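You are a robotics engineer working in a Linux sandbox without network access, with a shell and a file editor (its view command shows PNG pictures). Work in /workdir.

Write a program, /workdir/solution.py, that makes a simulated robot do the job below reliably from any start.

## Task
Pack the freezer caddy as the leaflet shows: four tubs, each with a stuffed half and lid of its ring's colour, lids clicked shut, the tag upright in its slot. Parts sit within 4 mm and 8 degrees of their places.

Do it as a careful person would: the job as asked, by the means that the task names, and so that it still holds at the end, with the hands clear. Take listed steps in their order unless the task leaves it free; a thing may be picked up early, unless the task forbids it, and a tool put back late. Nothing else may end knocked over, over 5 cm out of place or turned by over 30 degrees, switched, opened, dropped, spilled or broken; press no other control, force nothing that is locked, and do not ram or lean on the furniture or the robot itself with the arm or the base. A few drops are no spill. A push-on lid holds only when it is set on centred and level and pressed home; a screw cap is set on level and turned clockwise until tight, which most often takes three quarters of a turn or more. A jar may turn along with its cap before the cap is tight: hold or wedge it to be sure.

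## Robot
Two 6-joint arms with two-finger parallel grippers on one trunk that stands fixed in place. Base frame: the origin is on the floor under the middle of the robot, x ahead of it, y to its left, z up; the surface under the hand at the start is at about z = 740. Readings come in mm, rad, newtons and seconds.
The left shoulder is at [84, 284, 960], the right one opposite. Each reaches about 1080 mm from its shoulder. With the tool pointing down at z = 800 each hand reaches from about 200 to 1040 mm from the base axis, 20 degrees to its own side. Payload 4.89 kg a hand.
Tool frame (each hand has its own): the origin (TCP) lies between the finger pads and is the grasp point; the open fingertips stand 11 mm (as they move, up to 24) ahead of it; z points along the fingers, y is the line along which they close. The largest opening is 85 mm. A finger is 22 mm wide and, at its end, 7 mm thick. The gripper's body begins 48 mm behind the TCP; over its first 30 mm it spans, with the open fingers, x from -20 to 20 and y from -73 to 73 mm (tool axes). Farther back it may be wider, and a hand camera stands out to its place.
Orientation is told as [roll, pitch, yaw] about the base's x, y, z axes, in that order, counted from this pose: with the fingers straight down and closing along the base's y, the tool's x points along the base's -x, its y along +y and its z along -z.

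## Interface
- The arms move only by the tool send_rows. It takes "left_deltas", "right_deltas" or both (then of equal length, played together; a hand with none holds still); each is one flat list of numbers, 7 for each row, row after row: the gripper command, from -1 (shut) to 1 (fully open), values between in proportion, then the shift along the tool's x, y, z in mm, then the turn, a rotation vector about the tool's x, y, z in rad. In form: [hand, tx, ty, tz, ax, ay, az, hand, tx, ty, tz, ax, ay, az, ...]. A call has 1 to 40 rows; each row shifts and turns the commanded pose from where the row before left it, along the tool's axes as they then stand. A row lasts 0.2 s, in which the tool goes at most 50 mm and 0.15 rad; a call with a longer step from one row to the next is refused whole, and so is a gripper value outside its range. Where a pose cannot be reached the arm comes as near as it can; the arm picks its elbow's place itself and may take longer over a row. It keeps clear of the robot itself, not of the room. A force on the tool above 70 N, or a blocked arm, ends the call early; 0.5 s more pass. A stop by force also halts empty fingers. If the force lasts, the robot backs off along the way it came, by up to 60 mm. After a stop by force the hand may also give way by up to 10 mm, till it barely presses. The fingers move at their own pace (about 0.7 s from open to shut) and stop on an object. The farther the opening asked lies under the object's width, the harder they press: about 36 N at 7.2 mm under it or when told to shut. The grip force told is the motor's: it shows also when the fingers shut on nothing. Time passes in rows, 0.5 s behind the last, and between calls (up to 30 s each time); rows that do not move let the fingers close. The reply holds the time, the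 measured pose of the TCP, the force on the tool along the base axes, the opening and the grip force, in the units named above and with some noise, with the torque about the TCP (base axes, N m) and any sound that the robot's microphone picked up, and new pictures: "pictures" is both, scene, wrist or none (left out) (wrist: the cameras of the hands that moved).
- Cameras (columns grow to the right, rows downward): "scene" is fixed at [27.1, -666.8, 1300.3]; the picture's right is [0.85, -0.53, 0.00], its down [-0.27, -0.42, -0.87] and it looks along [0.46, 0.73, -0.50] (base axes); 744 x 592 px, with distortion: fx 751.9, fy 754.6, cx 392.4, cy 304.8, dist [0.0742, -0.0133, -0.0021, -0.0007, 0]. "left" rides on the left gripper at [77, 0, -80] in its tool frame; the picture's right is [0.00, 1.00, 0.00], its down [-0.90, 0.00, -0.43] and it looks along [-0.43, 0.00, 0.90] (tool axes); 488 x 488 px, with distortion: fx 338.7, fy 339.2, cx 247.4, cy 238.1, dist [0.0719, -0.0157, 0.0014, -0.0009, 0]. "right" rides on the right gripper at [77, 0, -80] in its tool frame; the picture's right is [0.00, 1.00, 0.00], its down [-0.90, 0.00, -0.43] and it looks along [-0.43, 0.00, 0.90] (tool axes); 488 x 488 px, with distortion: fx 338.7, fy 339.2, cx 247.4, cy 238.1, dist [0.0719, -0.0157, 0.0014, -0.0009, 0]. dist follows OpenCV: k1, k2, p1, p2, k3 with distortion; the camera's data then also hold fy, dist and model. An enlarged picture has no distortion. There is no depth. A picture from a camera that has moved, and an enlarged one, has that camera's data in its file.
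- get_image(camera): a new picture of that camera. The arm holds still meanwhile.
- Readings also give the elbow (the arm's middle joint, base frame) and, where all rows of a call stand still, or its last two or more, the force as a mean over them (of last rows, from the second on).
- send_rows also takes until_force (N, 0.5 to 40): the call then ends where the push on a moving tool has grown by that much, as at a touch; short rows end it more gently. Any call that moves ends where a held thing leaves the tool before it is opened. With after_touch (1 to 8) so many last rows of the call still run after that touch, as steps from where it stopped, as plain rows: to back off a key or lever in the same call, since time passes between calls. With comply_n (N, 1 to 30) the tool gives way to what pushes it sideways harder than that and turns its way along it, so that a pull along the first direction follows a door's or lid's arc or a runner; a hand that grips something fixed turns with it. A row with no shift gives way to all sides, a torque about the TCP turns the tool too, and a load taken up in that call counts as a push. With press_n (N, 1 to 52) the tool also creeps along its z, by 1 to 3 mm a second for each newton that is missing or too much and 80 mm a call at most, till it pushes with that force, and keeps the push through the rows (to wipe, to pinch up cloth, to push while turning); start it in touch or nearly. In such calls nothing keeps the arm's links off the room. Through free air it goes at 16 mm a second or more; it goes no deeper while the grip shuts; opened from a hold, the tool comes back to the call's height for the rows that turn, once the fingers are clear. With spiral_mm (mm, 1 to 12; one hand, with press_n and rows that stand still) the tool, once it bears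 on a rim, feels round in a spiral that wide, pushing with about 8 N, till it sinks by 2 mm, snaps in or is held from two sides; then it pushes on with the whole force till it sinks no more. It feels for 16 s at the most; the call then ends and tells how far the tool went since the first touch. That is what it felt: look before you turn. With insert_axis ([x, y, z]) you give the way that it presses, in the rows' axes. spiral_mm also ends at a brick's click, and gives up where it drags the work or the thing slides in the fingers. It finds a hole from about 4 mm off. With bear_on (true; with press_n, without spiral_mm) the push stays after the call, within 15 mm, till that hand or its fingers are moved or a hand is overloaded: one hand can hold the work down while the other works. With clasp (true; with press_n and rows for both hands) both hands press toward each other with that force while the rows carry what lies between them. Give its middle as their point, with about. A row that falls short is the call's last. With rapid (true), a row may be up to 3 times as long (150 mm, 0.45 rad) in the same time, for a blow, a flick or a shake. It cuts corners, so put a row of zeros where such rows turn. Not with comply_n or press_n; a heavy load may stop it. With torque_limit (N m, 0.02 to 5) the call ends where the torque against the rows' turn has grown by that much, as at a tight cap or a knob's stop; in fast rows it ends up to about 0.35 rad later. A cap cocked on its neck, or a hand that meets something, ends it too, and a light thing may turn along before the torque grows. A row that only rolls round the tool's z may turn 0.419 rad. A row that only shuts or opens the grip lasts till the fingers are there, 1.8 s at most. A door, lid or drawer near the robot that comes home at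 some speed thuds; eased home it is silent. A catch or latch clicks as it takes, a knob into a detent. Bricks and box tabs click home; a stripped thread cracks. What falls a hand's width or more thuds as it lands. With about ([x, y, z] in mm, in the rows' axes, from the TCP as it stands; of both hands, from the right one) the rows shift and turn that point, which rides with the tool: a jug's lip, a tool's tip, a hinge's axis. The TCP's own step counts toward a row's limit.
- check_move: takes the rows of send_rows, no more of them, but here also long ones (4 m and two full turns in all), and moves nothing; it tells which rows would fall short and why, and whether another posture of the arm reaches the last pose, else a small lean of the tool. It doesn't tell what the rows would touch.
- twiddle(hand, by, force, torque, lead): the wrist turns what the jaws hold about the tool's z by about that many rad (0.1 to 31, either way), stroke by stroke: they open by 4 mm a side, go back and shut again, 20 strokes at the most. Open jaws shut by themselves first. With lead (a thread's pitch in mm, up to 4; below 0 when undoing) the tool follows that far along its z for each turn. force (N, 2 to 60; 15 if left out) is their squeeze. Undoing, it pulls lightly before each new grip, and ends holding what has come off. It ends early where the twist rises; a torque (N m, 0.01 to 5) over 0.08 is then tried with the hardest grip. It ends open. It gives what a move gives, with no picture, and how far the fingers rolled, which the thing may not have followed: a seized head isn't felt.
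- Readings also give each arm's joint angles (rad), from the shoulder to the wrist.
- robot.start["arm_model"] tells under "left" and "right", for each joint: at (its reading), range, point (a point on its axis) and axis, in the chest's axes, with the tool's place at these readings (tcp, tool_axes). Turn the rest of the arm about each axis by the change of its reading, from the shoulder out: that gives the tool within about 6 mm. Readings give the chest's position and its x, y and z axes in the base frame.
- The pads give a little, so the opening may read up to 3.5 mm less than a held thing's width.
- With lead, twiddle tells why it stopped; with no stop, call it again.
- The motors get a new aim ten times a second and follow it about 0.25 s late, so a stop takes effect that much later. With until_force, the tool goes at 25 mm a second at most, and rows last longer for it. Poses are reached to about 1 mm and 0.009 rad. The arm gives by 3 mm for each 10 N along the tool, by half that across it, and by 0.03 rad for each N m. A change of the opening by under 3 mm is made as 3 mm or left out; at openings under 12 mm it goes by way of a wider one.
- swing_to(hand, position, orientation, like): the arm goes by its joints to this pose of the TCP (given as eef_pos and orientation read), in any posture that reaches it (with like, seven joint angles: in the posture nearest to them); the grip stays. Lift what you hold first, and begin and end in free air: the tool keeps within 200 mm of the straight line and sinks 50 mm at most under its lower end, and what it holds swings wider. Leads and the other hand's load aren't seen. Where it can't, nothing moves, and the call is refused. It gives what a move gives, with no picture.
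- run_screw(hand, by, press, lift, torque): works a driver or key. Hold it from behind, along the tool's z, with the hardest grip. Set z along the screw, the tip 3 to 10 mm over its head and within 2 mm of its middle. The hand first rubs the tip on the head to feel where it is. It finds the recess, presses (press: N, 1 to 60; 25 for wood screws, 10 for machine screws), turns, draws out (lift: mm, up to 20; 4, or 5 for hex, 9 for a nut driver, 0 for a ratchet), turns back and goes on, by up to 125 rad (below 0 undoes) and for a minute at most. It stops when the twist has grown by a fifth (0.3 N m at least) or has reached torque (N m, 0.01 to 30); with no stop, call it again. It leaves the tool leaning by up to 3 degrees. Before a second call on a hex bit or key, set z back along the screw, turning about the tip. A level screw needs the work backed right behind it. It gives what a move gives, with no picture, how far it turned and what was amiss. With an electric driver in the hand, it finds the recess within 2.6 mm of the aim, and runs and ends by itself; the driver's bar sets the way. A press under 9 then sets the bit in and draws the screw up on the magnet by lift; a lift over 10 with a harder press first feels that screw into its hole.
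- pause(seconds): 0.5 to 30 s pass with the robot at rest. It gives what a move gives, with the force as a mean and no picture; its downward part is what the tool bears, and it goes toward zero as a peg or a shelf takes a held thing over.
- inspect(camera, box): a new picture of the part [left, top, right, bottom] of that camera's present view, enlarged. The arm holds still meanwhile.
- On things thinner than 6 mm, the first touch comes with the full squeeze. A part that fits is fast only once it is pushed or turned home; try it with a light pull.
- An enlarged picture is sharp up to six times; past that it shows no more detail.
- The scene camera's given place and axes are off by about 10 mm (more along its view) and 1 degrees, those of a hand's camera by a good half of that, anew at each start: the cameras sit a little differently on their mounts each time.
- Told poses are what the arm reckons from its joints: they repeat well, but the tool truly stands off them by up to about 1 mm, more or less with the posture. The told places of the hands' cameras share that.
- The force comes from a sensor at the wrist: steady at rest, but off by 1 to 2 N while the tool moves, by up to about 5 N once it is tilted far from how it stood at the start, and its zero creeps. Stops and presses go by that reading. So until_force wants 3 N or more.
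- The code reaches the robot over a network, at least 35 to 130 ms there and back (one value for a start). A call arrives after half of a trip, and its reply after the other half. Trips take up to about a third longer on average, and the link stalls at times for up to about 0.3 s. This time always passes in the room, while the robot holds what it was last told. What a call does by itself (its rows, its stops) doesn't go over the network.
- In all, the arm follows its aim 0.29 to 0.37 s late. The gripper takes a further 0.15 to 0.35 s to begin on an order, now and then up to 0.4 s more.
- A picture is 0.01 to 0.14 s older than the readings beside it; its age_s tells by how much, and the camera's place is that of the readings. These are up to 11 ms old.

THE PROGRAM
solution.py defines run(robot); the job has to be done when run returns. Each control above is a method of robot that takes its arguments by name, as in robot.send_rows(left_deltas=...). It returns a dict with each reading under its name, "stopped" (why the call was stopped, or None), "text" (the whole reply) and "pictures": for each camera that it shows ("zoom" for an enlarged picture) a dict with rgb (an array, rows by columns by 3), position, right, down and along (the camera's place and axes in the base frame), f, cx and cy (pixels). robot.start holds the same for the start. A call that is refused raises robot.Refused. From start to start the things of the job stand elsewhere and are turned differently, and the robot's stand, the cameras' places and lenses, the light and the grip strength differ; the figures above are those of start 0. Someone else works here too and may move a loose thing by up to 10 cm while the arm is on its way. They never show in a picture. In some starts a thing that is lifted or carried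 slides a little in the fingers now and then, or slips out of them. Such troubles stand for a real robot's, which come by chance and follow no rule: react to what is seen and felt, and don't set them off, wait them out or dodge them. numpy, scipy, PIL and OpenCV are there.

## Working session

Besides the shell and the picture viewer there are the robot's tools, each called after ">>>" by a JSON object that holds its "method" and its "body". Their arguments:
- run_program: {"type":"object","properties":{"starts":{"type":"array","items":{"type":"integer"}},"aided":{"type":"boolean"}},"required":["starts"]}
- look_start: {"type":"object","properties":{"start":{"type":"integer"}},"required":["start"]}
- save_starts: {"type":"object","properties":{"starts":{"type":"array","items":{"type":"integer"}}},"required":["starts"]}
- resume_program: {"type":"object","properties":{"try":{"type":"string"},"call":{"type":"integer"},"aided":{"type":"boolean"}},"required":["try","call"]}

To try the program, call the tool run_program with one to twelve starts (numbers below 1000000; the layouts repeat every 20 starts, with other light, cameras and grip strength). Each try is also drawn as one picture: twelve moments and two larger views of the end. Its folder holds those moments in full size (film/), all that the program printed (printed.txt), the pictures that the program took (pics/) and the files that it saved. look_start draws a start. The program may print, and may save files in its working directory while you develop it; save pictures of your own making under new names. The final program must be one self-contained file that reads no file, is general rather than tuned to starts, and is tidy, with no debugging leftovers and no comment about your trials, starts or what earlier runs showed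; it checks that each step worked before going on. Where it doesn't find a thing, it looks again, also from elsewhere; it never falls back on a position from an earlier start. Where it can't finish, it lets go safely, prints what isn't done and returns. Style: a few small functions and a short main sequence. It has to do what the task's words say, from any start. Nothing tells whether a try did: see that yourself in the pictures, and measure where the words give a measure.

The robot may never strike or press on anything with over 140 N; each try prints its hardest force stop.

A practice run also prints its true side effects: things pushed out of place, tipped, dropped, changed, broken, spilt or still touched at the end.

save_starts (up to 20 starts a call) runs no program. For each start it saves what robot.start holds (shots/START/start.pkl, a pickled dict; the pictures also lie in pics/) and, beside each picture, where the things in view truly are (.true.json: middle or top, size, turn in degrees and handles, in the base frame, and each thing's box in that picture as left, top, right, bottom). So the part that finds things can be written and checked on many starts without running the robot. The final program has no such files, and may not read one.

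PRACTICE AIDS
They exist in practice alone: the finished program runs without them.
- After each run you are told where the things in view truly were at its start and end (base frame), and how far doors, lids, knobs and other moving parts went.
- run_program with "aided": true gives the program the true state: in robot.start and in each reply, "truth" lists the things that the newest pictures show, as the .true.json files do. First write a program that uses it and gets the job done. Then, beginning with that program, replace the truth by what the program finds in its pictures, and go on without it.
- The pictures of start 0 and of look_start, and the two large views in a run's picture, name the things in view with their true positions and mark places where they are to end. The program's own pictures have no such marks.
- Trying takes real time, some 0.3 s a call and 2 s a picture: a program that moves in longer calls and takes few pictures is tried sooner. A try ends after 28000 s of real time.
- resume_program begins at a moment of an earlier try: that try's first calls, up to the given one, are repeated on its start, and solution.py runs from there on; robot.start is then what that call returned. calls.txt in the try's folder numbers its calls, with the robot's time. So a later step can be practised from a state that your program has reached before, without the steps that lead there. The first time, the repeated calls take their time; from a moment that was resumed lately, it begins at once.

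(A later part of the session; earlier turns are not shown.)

>>> {"method": "run_program", "body": {"starts": [0,1,3,4,13,14], "aided": true}}

```text
start 0: the program ran to its end; ended at 460 s after 365 calls; force stops 0; side effects: none; picture: runs/009_start0/film.png
truly, at the start (base frame, mm): freezer caddy middle [489.0, 126.0, 753.0], turned 93.0 degrees; freezer tub middle [592.0, 522.0, 770.0], turned -120.0 degrees; red stuffed half middle [356.0, 530.0, 763.0], turned 3.0 degrees; freezer tub middle [585.0, 370.0, 770.0], turned 160.0 degrees; orange stuffed half middle [378.0, -106.0, 763.0], turned -4.0 degrees; freezer tub middle [458.0, 506.0, 770.0], turned -95.0 degrees; orange stuffed half middle [343.0, 375.0, 763.0], turned -14.0 degrees; freezer tub middle [448.0, 382.0, 770.0], turned -95.0 degrees; red stuffed half middle [364.0, -260.0, 763.0], turned 72.0 degrees; freezer tag middle [385.0, -180.0, 772.0], turned 2.0 degrees; red tub lid middle [602.0, -109.0, 759.0], turned -88.0 degrees; orange tub lid middle [482.0, -114.0, 759.0], turned -88.0 degrees; orange tub lid middle [487.0, -238.0, 759.0], turned -88.0 degrees; red tub lid middle [607.0, -233.0, 759.0], turned -88.0 degrees; grey lid tray middle [497.0, -175.0, 749.0], turned -88.0 degrees; blue tub tray middle [465.0, 443.0, 746.0], turned -95.0 degrees
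truly, at the end (base frame, mm): freezer caddy middle [489.0, 126.0, 753.0], turned 93.0 degrees; freezer tub middle [425.0, 68.0, 771.0], turned -116.0 degrees; red stuffed half middle [426.0, 70.0, 768.0], turned -95.0 degrees; freezer tub middle [419.0, 178.0, 771.0], turned 163.0 degrees; orange stuffed half middle [418.0, 179.0, 768.0], turned 94.0 degrees; freezer tub middle [533.0, 74.0, 771.0], turned -96.0 degrees; orange stuffed half middle [533.0, 74.0, 768.0], turned -87.0 degrees; freezer tub middle [527.0, 184.0, 771.0], turned -98.0 degrees; red stuffed half middle [528.0, 184.0, 768.0], turned 93.0 degrees; freezer tag middle [600.0, 132.0, 776.0], turned 93.0 degrees; red tub lid middle [425.0, 68.0, 805.0], turned -88.0 degrees; orange tub lid middle [419.0, 178.0, 805.0], turned -88.0 degrees; orange tub lid middle [533.0, 74.0, 805.0], turned -87.0 degrees; red tub lid middle [527.0, 184.0, 805.0], turned -88.0 degrees; blue tub tray middle [465.0, 443.0, 746.0], turned -95.0 degrees; grey lid tray middle [497.0, -175.0, 749.0], turned -88.0 degrees
 50.4 0.0  
r  422.7 [607.2, -232.7, 850.8] e [0.2 0.3 0.8] F [0.2, 0.9, 0.1] op 50.4 0.0  
r  426.3 [607.0, -233.0, 780.3] e [-0.2 -0.3  0.3] F [0.7, 0.6, 0.1] op 50.4 0.1  
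r close 428.3 [607.0, -233.0, 780.5] e [-0.2 -0.3  0.5] F [0.8, 0.8, 0.7] op 24.1 36.2 IN [ 0.   0.  21.5] y-88 t0 
r lift 429.8 [606.4, -232.9, 850.3] e [-0.8 -0.2  0.3] F [1.1, 0.9, -0.2] op 24.1 35.4 IN [-0.6 -0.1 21.3] y-88 t0 
r  430.8 [606.6, -232.9, 880.2] e [-0.6 -0.2  0.2] F [0.4, 1.2, -0.3] op 24.1 35.6 IN [-0.4 -0.1 21.2] y-88 t0 
r carry 433.8 [580.6, 183.6, 903.7] e [-1.5  0.5 -1.3] F [1.3, 0.7, 0.0] op 24.1 35.8 IN [-0.4 -0.6 21.7] y-88 t0 
r over 435.0 [525.8, 183.4, 878.9] e [-1.3  0.3 -1.1] F [0.3, 1.1, 0.2] op 24.1 36.1 IN [-0.1 -0.4 21.9] y-88 t0 
r hover 436.1 [524.9, 184.1, 849.2] e [-0.9 -0.3 -0.8] F [0.8, 0.4, -0.1] op 24.1 36.2 IN [-0.  -0.1 21.2] y-88 t0 
r hover 437.2 [525.3, 184.9, 849.2] e [-0.5  0.5 -0.8] F [1.5, 0.9, 0.1] op 24.1 36.0 IN [-0.6  0.1 21.2] y-88 t0 
r hover 438.4 [526.1, 184.3, 850.2] e [ 0.3 -0.1  0.2] F [1.0, 0.6, -0.2] op 24.1 35.4 IN [-0.8 -0.3 21.2] y-88 t0 
r touch 440.5 [526.2, 184.7, 827.9] e [ 0.1  0.4 12.9] F [0.4, 1.0, 1.5] op 24.1 36.0 IN [-0.8 -0.7 21.9] y-88 t0 ['stopped in row 8 (right hand): the force on the tool changed by as much as ']
r push 441.9 [526.3, 184.9, 827.7] e [0.1 0.2 3.8] F [-0.1, 0.1, 8.5] op 24.1 35.9 IN [-0.7  0.1 21.7] y-88 t0 
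r push 443.2 [526.5, 185.0, 827.5] e [0.3 0.3 7.6] F [-0.2, 0.5, 16.1] op 24.1 35.0 IN [-0.5  0.  21.5] y-88 t0 
r push 444.5 [526.7, 185.0, 826.3] e [ 0.5  0.3 10.4] F [-2.5, -1.7, 22.9] op 24.1 35.5 IN [-0.3  0.  21.3] y-87 t0 ['heard: snap']
r  445.4 [526.4, 184.5, 826.6] e [ 0.2 -0.2  0.3] F [1.4, 2.3, 1.6] op 24.1 35.7 IN [-0.6 -0.5 21.6] y-88 t0 
r open 447.0 [526.4, 183.8, 826.3] e [ 0.2 -0.9  0. ] F [0.9, 0.8, 0.1] op 45.6 0.0 IN [-0.6  0.2 21.3] y-88 t0 
r  448.5 [526.1, 184.0, 850.9] e [-0.1 -0.7 -0.4] F [1.1, 0.6, -0.5] op 45.6 0.2  
r  449.6 [526.4, 184.6, 889.6] e [ 0.2 -0.1 -0.4] F [0.2, 1.0, -0.3] op 45.6 0.2  
   PLACED red tub lid [527.0, 184.0, 805.0] -88.0 0
r  450.6 [526.4, 184.4, 899.2] e [ 0.2 -0.3 -0.8] F [0.2, 0.4, -0.4] op 45.6 0.0  
r  453.8 [397.4, -204.3, 1121.1] e [1.4 0.4 1.1] F [0.8, 1.3, -0.1] op 45.6 0.0  
r  456.6 [476.7, 125.3, 999.9] e [ 0.7 -0.  -0.1] F [0.5, 0.3, -0.6] op 45.6 0.0  
r  457.6 [476.9, 125.1, 999.9] e [ 0.9 -0.2 -0.1] F [0.4, 0.3, -0.4] op 45.6 0.2  
r  460.4 [397.5, -204.6, 1120.9] e [1.5 0.1 0.9] F [0.7, 1.2, -0.3] op 45.6 0.1

start 1: the program ran to its end; ended at 467 s after 360 calls; force stops 0; side effects: none; picture: runs/009_start1/film.png
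truly, at the start (base frame, mm): freezer caddy middle [601.0, -21.0, 753.0], turned -85.0 degrees; freezer tub middle [682.0, 323.0, 770.0], turned -90.0 degrees; red stuffed half middle [458.0, 341.0, 763.0], turned 8.0 degrees; freezer tub middle [681.0, 199.0, 770.0], turned -90.0 degrees; orange stuffed half middle [475.0, -253.0, 763.0], turned -2.0 degrees; freezer tub middle [562.0, 324.0, 770.0], turned -90.0 degrees; orange stuffed half middle [457.0, 185.0, 763.0], turned -9.0 degrees; freezer tub middle [561.0, 200.0, 770.0], turned -90.0 degrees; red stuffed half middle [485.0, -400.0, 763.0], turned 9.0 degrees; freezer tag middle [484.0, -326.0, 772.0], turned 4.0 degrees; red tub lid middle [700.0, -251.0, 759.0], turned -86.0 degrees; orange tub lid middle [580.0, -258.0, 759.0], turned -86.0 degrees; orange tub lid middle [588.0, -382.0, 759.0], turned -86.0 degrees; red tub lid middle [708.0, -374.0, 759.0], turned -86.0 degrees; blue tub tray middle [573.0, 262.0, 746.0], turned -90.0 degrees; grey lid tray middle [596.0, -319.0, 749.0], turned -86.0 degrees
truly, at the end (base frame, mm): freezer caddy middle [602.0, -21.0, 753.0], turned -85.0 degrees; freezer tub middle [663.0, 40.0, 771.0], turned -85.0 degrees; red stuffed half middle [664.0, 40.0, 768.0], turned -86.0 degrees; freezer tub middle [672.0, -70.0, 771.0], turned -81.0 degrees; orange stuffed half middle [672.0, -70.0, 768.0], turned 95.0 degrees; freezer tub middle [556.0, 32.0, 771.0], turned -85.0 degrees; orange stuffed half middle [557.0, 33.0, 768.0], turned -85.0 degrees; freezer tub middle [567.0, -78.0, 771.0], turned -86.0 degrees; freezer tag middle [490.0, -31.0, 776.0], turned 95.0 degrees; red tub lid middle [663.0, 40.0, 805.0], turned -83.0 degrees; orange tub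 lid middle [672.0, -70.0, 805.0], turned -86.0 degrees; orange tub lid middle [556.0, 32.0, 805.0], turned -86.0 degrees; red tub lid middle [567.0, -78.0, 805.0], turned -86.0 degrees; blue tub tray middle [573.0, 262.0, 746.0], turned -90.0 degrees; grey lid tray middle [596.0, -319.0, 749.0], turned -86.0 degrees
, -0.2, 0.2] op 45.6 0.1  
r  429.2 [707.2, -373.9, 847.5] e [-0.8  0.1 -2.5] F [0.1, 0.1, 0.3] op 50.4 0.0  
r  430.3 [707.9, -374.3, 850.3] e [-0.1 -0.3  0.3] F [0.0, -0.4, 0.3] op 50.4 0.0  
r  434.0 [708.0, -374.4, 779.7] e [ 0.1 -0.1 -0.3] F [0.1, -0.6, 0.7] op 50.4 0.0  
r close 436.1 [708.1, -374.5, 779.7] e [ 0.2 -0.2 -0.3] F [0.1, 0.0, 0.7] op 24.0 28.7 IN [ 1.2  0.5 20.7] y-86 t0 
r lift 437.6 [708.4, -374.0, 850.0] e [0.5 0.3 0. ] F [-0.2, -0.4, 0.4] op 24.0 28.7 IN [ 0.5  0.  21. ] y-86 t0 
r  438.7 [708.2, -373.9, 879.7] e [ 0.3  0.4 -0.3] F [0.0, -0.3, 0.1] op 24.0 29.2 IN [ 1.3 -0.1 20.7] y-86 t0 
r carry 441.1 [622.0, -78.8, 903.5] e [ 1.1  0.6 -1.5] F [0.5, -1.2, 0.2] op 24.0 28.3 IN [ 1.  -0.1 20.5] y-86 t1 
r over 442.4 [566.9, -78.5, 878.7] e [ 1.   0.9 -1.3] F [0.3, -0.4, 0.2] op 24.0 28.7 IN [ 0.9 -0.4 20.7] y-86 t1 
r hover 443.6 [567.6, -78.3, 848.3] e [ 0.7  0.2 -1.7] F [0.0, -0.2, 0.7] op 24.0 28.6 IN [ 0.6 -0.6 20.3] y-86 t1 
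r hover 444.7 [566.8, -78.6, 850.3] e [-0.1 -0.1  0.3] F [-0.1, -0.3, 0.1] op 24.0 28.7 IN [ 0.8 -0.3 20.3] y-86 t1 
r touch 447.0 [567.2, -78.5, 827.3] e [ 0.4  0.1 12.3] F [-0.4, -0.3, 1.8] op 24.0 29.1 IN [ 1.2 -0.6 21.3] y-86 t0 ['stopped in row 8 (right hand): the force on the tool changed by as much as ']
r push 448.3 [567.5, -78.4, 826.9] e [0.3 0.1 3.6] F [-1.4, -0.9, 9.3] op 24.0 29.0 IN [ 0.5 -0.7 20.9] y-86 t0 
r push 449.7 [567.6, -78.2, 826.6] e [0.4 0.3 7.3] F [-1.2, -1.1, 18.8] op 24.0 29.1 IN [ 0.7  0.1 20.6] y-86 t0 
r push 451.0 [567.7, -78.3, 825.5] e [ 0.5  0.2 10.2] F [-2.7, -2.4, 23.6] op 24.0 29.3 IN [ 0.8  0.3 20.5] y-86 t0 ['heard: snap']
r  452.0 [567.6, -78.4, 825.8] e [0.4 0.1 0.3] F [2.0, 0.5, 3.3] op 24.0 28.8 IN [ 0.7  0.3 20.8] y-86 t0 
r open 453.6 [566.8, -78.5, 824.8] e [-0.4  0.  -0.7] F [0.3, -0.1, 0.3] op 45.6 0.0 IN [-0.3  0.5 19.8] y-86 t0 
r  455.1 [567.2, -78.4, 849.9] e [ 0.   0.1 -0.6] F [-0.2, -0.5, -0.4] op 45.6 0.0  
r  456.3 [567.1, -78.4, 889.7] e [-0.1  0.1 -0.3] F [-0.1, -0.4, 0.1] op 45.6 0.0  
   PLACED red tub lid [567.0, -78.0, 805.0] -86.0 0
r  457.5 [567.1, -78.2, 899.4] e [-0.1  0.3 -0.6] F [0.3, -0.1, 0.2] op 45.6 0.1  
r  460.0 [534.7, -348.3, 1120.1] e [-0.3  1.6  0.1] F [0.3, 0.1, 0.3] op 45.6 0.0  
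r  462.9 [615.0, -19.0, 999.8] e [ 0.   0.9 -0.2] F [0.1, -0.4, 0.5] op 45.6 0.0  
r  464.0 [614.9, -19.0, 1000.0] e [-0.1  0.9  0. ] F [0.2, -0.4, 0.3] op 45.6 0.1  
r  466.8 [534.8, -348.5, 1120.7] e [-0.2  1.4  0.7] F [0.5, -0.3, 0.4] op 45.6 0.1

start 3: the program ran to its end; ended at 460 s after 375 calls; force stops 0; side effects: none; picture: runs/009_start3/film.png
truly, at the start (base frame, mm): freezer caddy middle [604.0, 124.0, 753.0], turned 94.0 degrees; freezer tub middle [650.0, 509.0, 770.0], turned -81.0 degrees; red stuffed half middle [427.0, 489.0, 763.0], turned 17.0 degrees; freezer tub middle [670.0, 387.0, 770.0], turned -81.0 degrees; orange stuffed half middle [471.0, -114.0, 763.0], turned -1.0 degrees; freezer tub middle [532.0, 490.0, 770.0], turned -81.0 degrees; orange stuffed half middle [452.0, 335.0, 763.0], turned 0.0 degrees; freezer tub middle [552.0, 367.0, 770.0], turned -81.0 degrees; red stuffed half middle [483.0, -261.0, 763.0], turned 10.0 degrees; freezer tag middle [481.0, -187.0, 772.0], turned 5.0 degrees; red tub lid middle [695.0, -106.0, 759.0], turned -85.0 degrees; orange tub lid middle [575.0, -117.0, 759.0], turned -85.0 degrees; orange tub lid middle [586.0, -240.0, 759.0], turned -85.0 degrees; red tub lid middle [706.0, -230.0, 759.0], turned -85.0 degrees; grey lid tray middle [593.0, -177.0, 749.0], turned -85.0 degrees; blue tub tray middle [554.0, 431.0, 746.0], turned -81.0 degrees
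truly, at the end (base frame, mm): freezer caddy middle [604.0, 124.0, 753.0], turned 94.0 degrees; freezer tub middle [541.0, 64.0, 771.0], turned -76.0 degrees; red stuffed half middle [541.0, 63.0, 768.0], turned -86.0 degrees; freezer tub middle [534.0, 175.0, 771.0], turned -78.0 degrees; orange stuffed half middle [535.0, 176.0, 768.0], turned 93.0 degrees; freezer tub middle [650.0, 73.0, 771.0], turned -78.0 degrees; orange stuffed half middle [650.0, 73.0, 768.0], turned -86.0 degrees; freezer tub middle [641.0, 183.0, 771.0], turned -76.0 degrees; freezer tag middle [715.0, 132.0, 776.0], turned 94.0 degrees; red tub lid middle [541.0, 64.0, 805.0], turned -85.0 degrees; orange tub lid middle [534.0, 175.0, 805.0], turned -84.0 degrees; orange tub lid middle [650.0, 73.0, 805.0], turned -85.0 degrees; red tub lid middle [641.0, 183.0, 805.0], turned -85.0 degrees; blue tub tray middle [554.0, 431.0, 746.0], turned -81.0 degrees; grey lid tray middle [593.0, -177.0, 749.0], turned -85.0 degrees
50.4 0.0  
r  423.5 [706.1, -229.5, 851.0] e [0.1 0.5 1. ] F [0.4, 0.4, 0.2] op 50.4 0.1  
r  427.1 [706.2, -229.5, 778.9] e [ 0.1  0.  -1.1] F [0.4, 0.4, 0.6] op 50.4 0.1  
r close 429.0 [706.2, -229.5, 779.0] e [ 0.1  0.  -1. ] F [0.4, 0.3, 0.6] op 23.9 35.8 IN [ 0.2 -0.5 20. ] y-85 t0 
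r lift 430.5 [706.1, -229.9, 849.3] e [ 0.  -0.4 -0.7] F [0.5, 0.7, 0.2] op 23.9 36.1 IN [ 1.1 -0.1 20.3] y-85 t0 
r  431.4 [705.9, -230.0, 879.0] e [-0.2 -0.5 -1. ] F [0.1, 0.4, 0.2] op 23.9 35.4 IN [ 0.9  0.  20. ] y-85 t0 
r carry 434.7 [696.7, 181.3, 904.7] e [ 0.6 -0.4 -0.3] F [0.3, 0.6, -0.5] op 23.9 35.9 IN [ 0.7 -0.3 19.7] y-85 t0 
r over 435.8 [641.8, 181.3, 879.6] e [ 0.7 -0.4 -0.4] F [0.6, 0.4, 0.1] op 23.9 35.8 IN [ 0.8 -0.3 19.6] y-85 t0 
r hover 436.9 [642.6, 182.9, 849.5] e [ 0.8 -0.4 -0.5] F [0.1, 0.6, 0.0] op 23.9 35.7 IN [ 0.6  0.1 19.5] y-85 t0 
r hover 437.9 [642.4, 183.6, 850.7] e [0.6 0.3 0.7] F [-0.1, 0.3, -0.3] op 23.9 35.5 IN [ 0.4  0.4 19.7] y-85 t0 
r hover 439.0 [641.5, 183.5, 849.8] e [-0.3  0.2 -0.2] F [0.0, 0.4, 0.0] op 23.9 36.9 IN [ 0.5 -0.5 19.8] y-85 t0 
r touch 441.0 [641.7, 183.1, 826.4] e [ 0.2 -0.4 11.4] F [0.1, -0.5, 1.7] op 23.9 36.3 IN [ 0.7 -0.1 20.4] y-85 t0 ['stopped in row 7 (right hand): the force on the tool changed by as much as ']
r push 442.2 [641.8, 183.2, 826.2] e [0.1 0.1 3.8] F [-0.4, -0.9, 7.8] op 23.9 36.3 IN [ 0.8 -0.2 20.2] y-85 t0 
r push 443.5 [642.2, 183.5, 826.0] e [0.5 0.4 7.6] F [-1.2, -1.4, 15.4] op 23.9 35.7 IN [ 0.2  0.5 20. ] y-85 t0 
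r push 444.8 [642.1, 183.3, 825.0] e [ 0.4  0.2 10.6] F [-2.0, -2.7, 20.6] op 23.9 35.6 IN [ 0.2 -0.3 20. ] y-85 t0 ['heard: snap']
r  445.7 [641.7, 183.0, 825.3] e [ 0.  -0.1  0.3] F [1.6, 0.7, 1.1] op 23.9 36.3 IN [ 0.8 -0.  20.3] y-85 t0 
r open 447.2 [641.7, 183.0, 825.3] e [ 0.  -0.1  0.3] F [0.3, 0.1, 0.3] op 45.2 0.1 IN [ 0.8 -0.  20.3] y-85 t0 
r  448.6 [641.6, 183.0, 850.5] e [-0.1 -0.1  0.5] F [0.5, 0.1, 0.5] op 45.2 0.0  
r  449.7 [641.8, 183.0, 889.9] e [ 0.1 -0.1 -0.1] F [0.1, 0.5, 0.5] op 45.2 0.0  
   PLACED red tub lid [641.0, 183.0, 805.0] -85.0 0
r  450.6 [641.8, 183.1, 899.6] e [ 0.1  0.  -0.4] F [-0.2, 0.3, 0.1] op 45.2 0.1  
r  453.7 [508.3, -206.3, 1118.9] e [-2.7  0.6 -1.1] F [0.0, 0.8, 0.1] op 45.2 0.0  
r  456.5 [590.5, 123.9, 999.5] e [-0.5  0.8 -0.5] F [-0.2, 1.0, 0.6] op 45.2 0.1  
r  457.4 [590.6, 124.1, 999.7] e [-0.4  1.  -0.3] F [-0.2, 1.2, 0.5] op 45.2 0.0  
r  460.1 [508.4, -206.1, 1118.6] e [-2.6  0.8 -1.4] F [0.1, 0.3, 0.3] op 45.2 0.0

start 4: the program ran to its end; ended at 517 s after 413 calls; force stops 0; side effects: none; picture: runs/009_start4/film.png
truly, at the start (base frame, mm): freezer caddy middle [454.0, 24.0, 753.0], turned -86.0 degrees; freezer tub middle [512.0, 400.0, 770.0], turned -83.0 degrees; red stuffed half middle [287.0, 391.0, 763.0], turned 15.0 degrees; freezer tub middle [526.0, 277.0, 770.0], turned -83.0 degrees; orange stuffed half middle [325.0, -202.0, 763.0], turned -2.0 degrees; freezer tub middle [392.0, 386.0, 770.0], turned -83.0 degrees; orange stuffed half middle [305.0, 236.0, 763.0], turned -2.0 degrees; freezer tub middle [406.0, 263.0, 770.0], turned -83.0 degrees; red stuffed half middle [312.0, -328.0, 763.0], turned 171.0 degrees; freezer tag middle [334.0, -276.0, 772.0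], turned 4.0 degrees; red tub lid middle [550.0, -201.0, 759.0], turned -86.0 degrees; orange tub lid middle [430.0, -208.0, 759.0], turned -86.0 degrees; orange tub lid middle [438.0, -332.0, 759.0], turned -86.0 degrees; red tub lid middle [558.0, -324.0, 759.0], turned -86.0 degrees; grey lid tray middle [446.0, -269.0, 749.0], turned -86.0 degrees; freezer leaflet middle [744.0, 76.0, 873.0], turned -84.0 degrees
truly, at the end (base frame, mm): freezer caddy middle [454.0, 24.0, 753.0], turned -86.0 degrees; freezer tub middle [517.0, 83.0, 771.0], turned -78.0 degrees; red stuffed half middle [287.0, 391.0, 763.0], turned 15.0 degrees; freezer tub middle [526.0, -26.0, 771.0], turned -81.0 degrees; orange stuffed half middle [526.0, -27.0, 768.0], turned 93.0 degrees; freezer tub middle [411.0, 76.0, 771.0], turned -79.0 degrees; orange stuffed half middle [412.0, 76.0, 768.0], turned -87.0 degrees; freezer tub middle [417.0, -33.0, 771.0], turned -80.0 degrees; red stuffed half middle [417.0, -33.0, 768.0], turned -86.0 degrees; freezer tag middle [343.0, 16.0, 776.0], turned 94.0 degrees; red tub lid middle [517.0, 83.0, 805.0], turned -86.0 degrees; orange tub lid middle [526.0, -26.0, 805.0], turned -83.0 degrees; orange tub lid middle [411.0, 76.0, 805.0], turned -87.0 degrees; red tub lid middle [417.0, -33.0, 805.0], turned -86.0 degrees; blue tub tray middle [411.0, 326.0, 746.0], turned -83.0 degrees; grey lid tray middle [446.0, -269.0, 749.0], turned -86.0 degrees
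p 45.1 0.1  
r  480.1 [558.7, -324.3, 848.9] e [ 0.7 -0.3 -1.1] F [0.0, -0.5, 0.4] op 50.4 0.0  
r  481.3 [557.9, -323.8, 850.2] e [-0.1  0.2  0.2] F [0.3, -0.4, 0.2] op 50.4 0.1  
r  484.9 [558.4, -324.2, 779.9] e [ 0.5 -0.4 -0.1] F [0.5, -0.4, 0.5] op 50.4 0.1  
r close 487.0 [558.3, -324.2, 779.8] e [ 0.4 -0.4 -0.2] F [0.1, -0.5, 0.8] op 23.9 40.1 IN [ 0.4  0.2 20.8] y-86 t0 
r lift 488.5 [557.8, -324.1, 849.6] e [-0.1 -0.3 -0.4] F [0.1, -0.1, -0.6] op 23.9 40.2 IN [ 0.9  0.1 20.6] y-86 t0 
r  489.5 [557.9, -324.4, 880.0] e [ 0.  -0.6  0. ] F [0.0, -0.5, -0.6] op 23.9 40.3 IN [ 1.   0.4 21. ] y-86 t0 
r carry 491.9 [471.5, -34.7, 905.4] e [-0.4 -1.   0.4] F [0.3, -0.3, -0.3] op 23.9 40.0 IN [ 1.5  0.7 20.4] y-86 t0 
r over 493.1 [416.9, -35.1, 880.5] e [-0.  -1.4  0.5] F [0.3, -0.1, -0.6] op 23.9 39.9 IN [ 0.9  0.1 21.5] y-86 t0 
r hover 494.2 [417.8, -34.3, 850.4] e [-0.1 -1.2  0.4] F [0.0, -0.3, -0.1] op 23.9 39.8 IN [ 0.8  0.3 21.4] y-86 t0 
r hover 495.4 [418.2, -33.1, 850.1] e [0.3 0.  0.1] F [0.7, -0.5, -0.8] op 23.9 39.8 IN [ 1.2  0.1 21.1] y-86 t0 
r touch 497.7 [418.7, -33.0, 827.3] e [ 0.5  0.1 12.3] F [-0.6, -0.2, 1.3] op 23.9 40.0 IN [ 0.7  0.  21.3] y-86 t0 ['stopped in row 7 (right hand): the force on the tool changed by as much as ']
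r push 499.1 [418.5, -32.7, 827.0] e [-0.2  0.3  3.7] F [0.1, -1.4, 9.4] op 23.9 39.4 IN [ 1.6 -0.3 21. ] y-86 t0 
r push 500.4 [418.9, -32.5, 826.8] e [0.2 0.5 7.5] F [-2.6, -2.4, 19.6] op 23.9 39.5 IN [ 0.9  0.5 20.8] y-86 t0 
r push 501.7 [418.9, -32.3, 825.6] e [ 0.2  0.7 10.3] F [-1.5, -2.4, 24.4] op 23.9 39.8 IN [ 1.   0.3 20.6] y-86 t0 ['heard: snap']
r  502.6 [418.6, -32.4, 825.9] e [-0.1  0.6  0.3] F [2.4, 0.4, 2.8] op 23.9 39.6 IN [ 0.7  0.3 20.9] y-86 t0 
r open 504.2 [418.4, -32.6, 825.6] e [-0.3  0.4  0. ] F [-0.1, -0.6, 0.3] op 45.1 0.0 IN [ 1.5 -0.3 20.6] y-86 t0 
r  505.7 [418.0, -33.0, 850.0] e [-0.7  0.  -0.6] F [0.2, -0.6, -0.4] op 45.1 0.2  
r  506.8 [417.8, -32.7, 889.5] e [-0.9  0.3 -0.5] F [-0.1, -0.7, -0.4] op 45.1 0.2  
   PLACED red tub lid [417.0, -33.0, 805.0] -86.0 0
r  507.9 [417.7, -33.0, 899.6] e [-1.   0.  -0.4] F [0.0, -0.2, -0.4] op 45.1 0.1  
r  510.4 [386.2, -304.8, 1119.6] e [-0.8  0.3 -0.4] F [-0.3, 0.0, -0.1] op 45.1 0.0  
r  513.1 [465.9, 25.5, 999.4] e [-1.1  0.6 -0.6] F [0.0, -0.5, -0.2] op 45.1 0.0  
r  514.1 [465.8, 25.4, 999.5] e [-1.2  0.5 -0.5] F [0.2, -0.7, -0.5] op 45.1 0.0  
r  516.9 [385.8, -304.4, 1119.6] e [-1.2  0.7 -0.4] F [0.3, 0.2, -0.2] op 45.1 0.0

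start 13: the program ran to its end; ended at 469 s after 370 calls; force stops 0; side effects: none; picture: runs/009_start13/film.png
truly, at the start (base frame, mm): freezer caddy middle [517.0, 56.0, 753.0], turned -89.0 degrees; freezer tub middle [636.0, 407.0, 770.0], turned -90.0 degrees; red stuffed half middle [411.0, 422.0, 763.0], turned 8.0 degrees; freezer tub middle [636.0, 283.0, 770.0], turned -90.0 degrees; orange stuffed half middle [425.0, -203.0, 763.0], turned -2.0 degrees; freezer tub middle [516.0, 407.0, 770.0], turned -90.0 degrees; orange stuffed half middle [412.0, 266.0, 763.0], turned -9.0 degrees; freezer tub middle [516.0, 283.0, 770.0], turned -90.0 degrees; red stuffed half middle [415.0, -368.0, 763.0], turned 98.0 degrees; freezer tag middle [434.0, -276.0, 772.0], turned 4.0 degrees; red tub lid middle [650.0, -201.0, 759.0], turned -86.0 degrees; orange tub lid middle [530.0, -208.0, 759.0], turned -86.0 degrees; orange tub lid middle [538.0, -332.0, 759.0], turned -86.0 degrees; red tub lid middle [658.0, -324.0, 759.0], turned -86.0 degrees; grey lid tray middle [546.0, -269.0, 749.0], turned -86.0 degrees; blue tub tray middle [528.0, 345.0, 746.0], turned -90.0 degrees
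truly, at the end (base frame, mm): freezer caddy middle [517.0, 56.0, 753.0], turned -89.0 degrees; freezer tub middle [585.0, 112.0, 771.0], turned -88.0 degrees; red stuffed half middle [585.0, 112.0, 768.0], turned -88.0 degrees; freezer tub middle [587.0, 1.0, 771.0], turned -88.0 degrees; orange stuffed half middle [587.0, 1.0, 768.0], turned 91.0 degrees; freezer tub middle [476.0, 110.0, 771.0], turned -89.0 degrees; orange stuffed half middle [476.0, 110.0, 768.0], turned -88.0 degrees; freezer tub middle [478.0, 0.0, 771.0], turned -88.0 degrees; freezer tag middle [405.0, 53.0, 776.0], turned 91.0 degrees; red tub lid middle [585.0, 112.0, 805.0], turned -86.0 degrees; orange tub lid middle [587.0, 1.0, 805.0], turned -86.0 degrees; orange tub lid middle [476.0, 110.0, 805.0], turned -86.0 degrees; red tub lid middle [478.0, 0.0, 805.0], turned -86.0 degrees; blue tub tray middle [528.0, 345.0, 746.0], turned -90.0 degrees; grey lid tray middle [546.0, -269.0, 749.0], turned -86.0 degrees
1.8 [657.8, -324.5, 849.9] e [-0.2 -0.5 -0.1] F [-0.1, 0.2, -0.6] op 50.4 0.1  
r  435.4 [657.9, -324.7, 780.2] e [ 0.1 -0.2  0.2] F [0.1, 0.1, 0.0] op 50.4 0.0  
r close 437.6 [657.8, -324.7, 780.1] e [ 0.  -0.2  0.1] F [0.1, -0.4, -0.1] op 23.9 35.9 IN [-0.1 -0.3 21.1] y-86 t0 
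r lift 439.1 [657.3, -324.7, 850.0] e [-0.5 -0.2  0. ] F [0.0, -0.2, -0.7] op 23.9 35.3 IN [ 0.3 -0.3 21. ] y-86 t0 
r  440.2 [656.7, -324.1, 880.2] e [-1.1  0.4  0.2] F [0.0, -0.4, -0.9] op 23.9 36.1 IN [ 0.7  0.1 21.2] y-86 t0 
r carry 442.7 [531.9, 0.6, 903.5] e [-0.1  0.3 -1.5] F [0.4, -0.6, -0.4] op 23.9 35.7 IN [-0.1  0.4 20.5] y-86 t0 
r over 443.9 [476.9, 0.9, 879.0] e [-0.1  0.6 -1. ] F [-0.1, -0.3, -0.2] op 23.9 35.6 IN [-0.   0.1 21. ] y-86 t0 
r hover 445.0 [478.5, 0.1, 848.3] e [ 0.6  0.2 -1.7] F [0.3, -0.1, -0.2] op 23.9 35.9 IN [ 0.6 -0.1 21.3] y-86 t0 
r hover 446.1 [477.7, 0.7, 850.5] e [-0.2  0.8  0.5] F [-0.1, -0.3, -0.3] op 23.9 35.9 IN [ 0.8  0.3 21.5] y-86 t0 
r hover 447.3 [478.1, -0.9, 850.3] e [ 0.2 -0.8  0.3] F [-0.1, -0.4, -0.4] op 23.9 35.8 IN [-0.  -0.1 21.3] y-86 t0 
r touch 449.4 [478.9, -0.6, 827.6] e [ 0.8  0.3 12.6] F [0.4, 0.0, 1.4] op 23.9 35.0 IN [ 0.8  0.6 21.6] y-86 t0 ['stopped in row 7 (right hand): the force on the tool changed by as much as ']
r push 450.7 [478.4, -0.5, 827.3] e [-0.5  0.1  3.7] F [0.9, 0.1, 8.6] op 23.9 35.8 IN [ 0.4  0.5 21.3] y-86 t0 
r push 452.0 [478.7, -0.5, 826.9] e [-0.2  0.1  7.3] F [-1.4, -0.2, 18.1] op 23.9 35.9 IN [ 0.7  0.4 20.9] y-86 t0 
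r push 453.4 [478.8, -0.1, 825.7] e [-0.1  0.5 10.1] F [-1.6, -2.1, 22.7] op 23.9 35.7 IN [ 0.8  0.  20.7] y-86 t0 ['heard: snap']
r  454.3 [478.6, -0.1, 826.0] e [-0.3  0.5  0.3] F [2.1, 0.8, 2.6] op 23.9 35.3 IN [ 0.6  0.  21. ] y-86 t0 
r open 455.8 [478.1, -1.1, 825.0] e [-0.8 -0.5 -0.7] F [0.3, 0.1, -0.1] op 45.6 0.1 IN [ 0.   1.2 20. ] y-86 t0 
r  457.4 [478.0, -1.1, 849.6] e [-0.9 -0.5 -1.1] F [-0.2, -0.2, -0.6] op 45.6 0.1  
r  458.5 [478.2, -0.5, 890.0] e [-0.7  0.1  0. ] F [0.5, -0.2, -0.5] op 45.6 0.0  
   PLACED red tub lid [478.0, 0.0, 805.0] -86.0 0
r  459.5 [477.8, -0.8, 899.5] e [-1.1 -0.2 -0.5] F [-0.1, -0.2, -0.4] op 45.6 0.1  
r  462.0 [448.6, -273.1, 1119.6] e [-1.4  0.7 -0.4] F [0.2, 0.0, -0.4] op 45.6 0.1  
r  464.8 [529.6, 56.8, 999.5] e [-0.4  0.6 -0.5] F [0.1, -0.3, -0.1] op 45.6 0.0  
r  465.8 [529.6, 56.6, 999.5] e [-0.4  0.4 -0.5] F [0.2, -0.4, -0.1] op 45.6 0.0  
r  468.5 [449.1, -273.3, 1119.4] e [-0.9  0.5 -0.6] F [0.2, 0.2, 0.0] op 45.6 0.1

start 14: the program ran to its end; ended at 471 s after 372 calls; force stops 0; side effects: none; picture: runs/009_start14/film.png
truly, at the start (base frame, mm): freezer caddy middle [559.0, 61.0, 753.0], turned 80.0 degrees; freezer tub middle [662.0, 424.0, 770.0], turned -89.0 degrees; red stuffed half middle [438.0, 437.0, 763.0], turned 9.0 degrees; freezer tub middle [679.0, 272.0, 770.0], turned -177.0 degrees; orange stuffed half middle [481.0, -160.0, 763.0], turned -5.0 degrees; freezer tub middle [542.0, 422.0, 770.0], turned -89.0 degrees; orange stuffed half middle [440.0, 281.0, 763.0], turned -8.0 degrees; freezer tub middle [544.0, 298.0, 770.0], turned -89.0 degrees; red stuffed half middle [468.0, -340.0, 763.0], turned -161.0 degrees; freezer tag middle [486.0, -234.0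, 772.0], turned 1.0 degrees; red tub lid middle [705.0, -168.0, 759.0], turned -89.0 degrees; orange tub lid middle [585.0, -171.0, 759.0], turned -89.0 degrees; orange tub lid middle [587.0, -295.0, 759.0], turned -89.0 degrees; red tub lid middle [707.0, -292.0, 759.0], turned -89.0 degrees; blue tub tray middle [555.0, 360.0, 746.0], turned -89.0 degrees; grey lid tray middle [598.0, -232.0, 749.0], turned -89.0 degrees
truly, at the end (base frame, mm): freezer caddy middle [560.0, 61.0, 753.0], turned 80.0 degrees; freezer tub middle [482.0, 18.0, 771.0], turned -100.0 degrees; red stuffed half middle [482.0, 18.0, 768.0], turned -101.0 degrees; freezer tub middle [504.0, 128.0, 771.0], turned 172.0 degrees; orange stuffed half middle [503.0, 127.0, 768.0], turned 80.0 degrees; freezer tub middle [591.0, -1.0, 771.0], turned -100.0 degrees; orange stuffed half middle [591.0, -2.0, 768.0], turned -100.0 degrees; freezer tub middle [609.0, 109.0, 771.0], turned -98.0 degrees; red stuffed half middle [609.0, 108.0, 768.0], turned -100.0 degrees; freezer tag middle [669.0, 42.0, 776.0], turned 80.0 degrees; red tub lid middle [482.0, 18.0, 805.0], turned -89.0 degrees; orange tub lid middle [504.0, 128.0, 805.0], turned -89.0 degrees; orange tub lid middle [591.0, -1.0, 805.0], turned -89.0 degrees; red tub lid middle [609.0, 109.0, 805.0], turned -89.0 degrees; blue tub tray middle [555.0, 360.0, 746.0], turned -89.0 degrees; grey lid tray middle [598.0, -232.0, 749.0], turned -89.0 degrees
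6 0.3] F [0.0, 0.0, 0.2] op 45.6 0.0  
r  433.4 [706.1, -292.1, 849.0] e [-0.9 -0.1 -1. ] F [0.0, 0.7, 0.2] op 50.5 0.1  
r  434.5 [707.0, -292.4, 850.1] e [ 0.  -0.4  0.1] F [0.3, 0.2, 0.1] op 50.5 0.1  
r  438.1 [707.3, -291.7, 779.8] e [ 0.3  0.7 -0.2] F [0.1, 0.0, 0.4] op 50.5 0.0  
r close 440.1 [707.3, -291.9, 779.8] e [ 0.3  0.5 -0.2] F [-0.1, 0.2, 0.2] op 23.9 32.2 IN [ 0.3 -0.1 20.8] y-89 t0 
r lift 441.6 [707.0, -292.0, 849.7] e [ 0.   0.4 -0.3] F [-0.1, 0.1, -0.4] op 23.9 31.9 IN [-0.   0.  20.7] y-89 t0 
r  442.6 [706.8, -291.8, 879.5] e [-0.2  0.6 -0.5] F [0.3, 0.4, -0.1] op 23.9 32.4 IN [-0.2 -0.2 20.5] y-89 t0 
r carry 445.4 [666.7, 108.7, 905.2] e [1.8 0.7 0.2] F [0.5, -0.5, -0.2] op 23.9 31.7 IN [ 0.7  0.3 20.2] y-89 t0 
r over 446.6 [611.6, 108.8, 879.3] e [ 1.7  0.8 -0.7] F [0.1, 0.6, 0.2] op 23.9 31.9 IN [ 0.6  0.2 20.3] y-89 t0 
r hover 447.7 [610.7, 109.1, 849.5] e [ 2.1  1.3 -0.5] F [0.1, 0.3, 0.4] op 23.9 31.8 IN [ 0.7 -0.1 20.5] y-89 t0 
r hover 448.8 [608.5, 107.5, 850.0] e [-0.1 -0.3  0. ] F [-0.1, 0.3, -0.1] op 23.9 31.7 IN [ 0.5  0.5 21. ] y-89 t0 
r touch 450.9 [608.8, 107.7, 827.1] e [ 0.3  0.2 12.1] F [0.2, 0.2, 0.9] op 23.9 32.1 IN [ 0.8  0.3 21.1] y-89 t0 ['stopped in row 7 (right hand): the force on the tool changed by as much as ']
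r push 452.2 [609.0, 107.9, 826.9] e [0.2 0.2 3.8] F [-0.7, -0.3, 8.0] op 23.9 31.9 IN [ 0.   0.1 20.9] y-89 t0 
r push 453.5 [609.3, 108.4, 826.7] e [0.5 0.7 7.6] F [-1.8, -1.0, 15.6] op 23.9 31.6 IN [ 0.3  0.6 20.7] y-89 t0 
r push 454.9 [609.3, 108.6, 825.4] e [ 0.5  0.9 10.3] F [-1.2, -0.8, 21.3] op 23.9 32.3 IN [ 0.4  0.4 20.4] y-89 t0 ['heard: snap']
r  455.8 [609.2, 108.3, 825.7] e [0.4 0.6 0.3] F [0.3, 1.9, 2.8] op 23.9 32.2 IN [ 0.3  0.6 20.7] y-89 t0 
r open 457.5 [608.8, 107.0, 824.9] e [ 0.  -0.7 -0.5] F [0.2, 0.7, 0.3] op 45.6 0.0 IN [-0.1  1.9 19.9] y-89 t0 
r  459.0 [608.9, 107.3, 850.2] e [ 0.1 -0.4 -0.2] F [0.4, 0.0, -0.3] op 45.6 0.1  
r  460.1 [607.9, 107.3, 889.7] e [-0.9 -0.4 -0.3] F [0.0, 0.6, -0.1] op 45.6 0.1  
   PLACED red tub lid [609.0, 109.0, 805.0] -89.0 0
r  461.2 [607.8, 107.2, 899.6] e [-1.  -0.5 -0.4] F [0.2, 0.0, 0.1] op 45.6 0.0  
r  464.3 [465.8, -267.9, 1117.7] e [-1.4 -1.2 -2.3] F [0.1, 0.8, 0.1] op 45.6 0.0  
r  467.0 [547.0, 63.1, 999.5] e [-0.2 -0.2 -0.5] F [0.2, -0.1, -0.1] op 45.6 0.0  
r  468.0 [547.1, 62.8, 999.6] e [-0.1 -0.5 -0.4] F [0.1, 0.1, -0.2] op 45.6 0.0  
r  470.7 [465.4, -267.8, 1117.5] e [-1.8 -1.1 -2.5] F [0.3, 1.2, 0.2] op 45.6 0.1
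```

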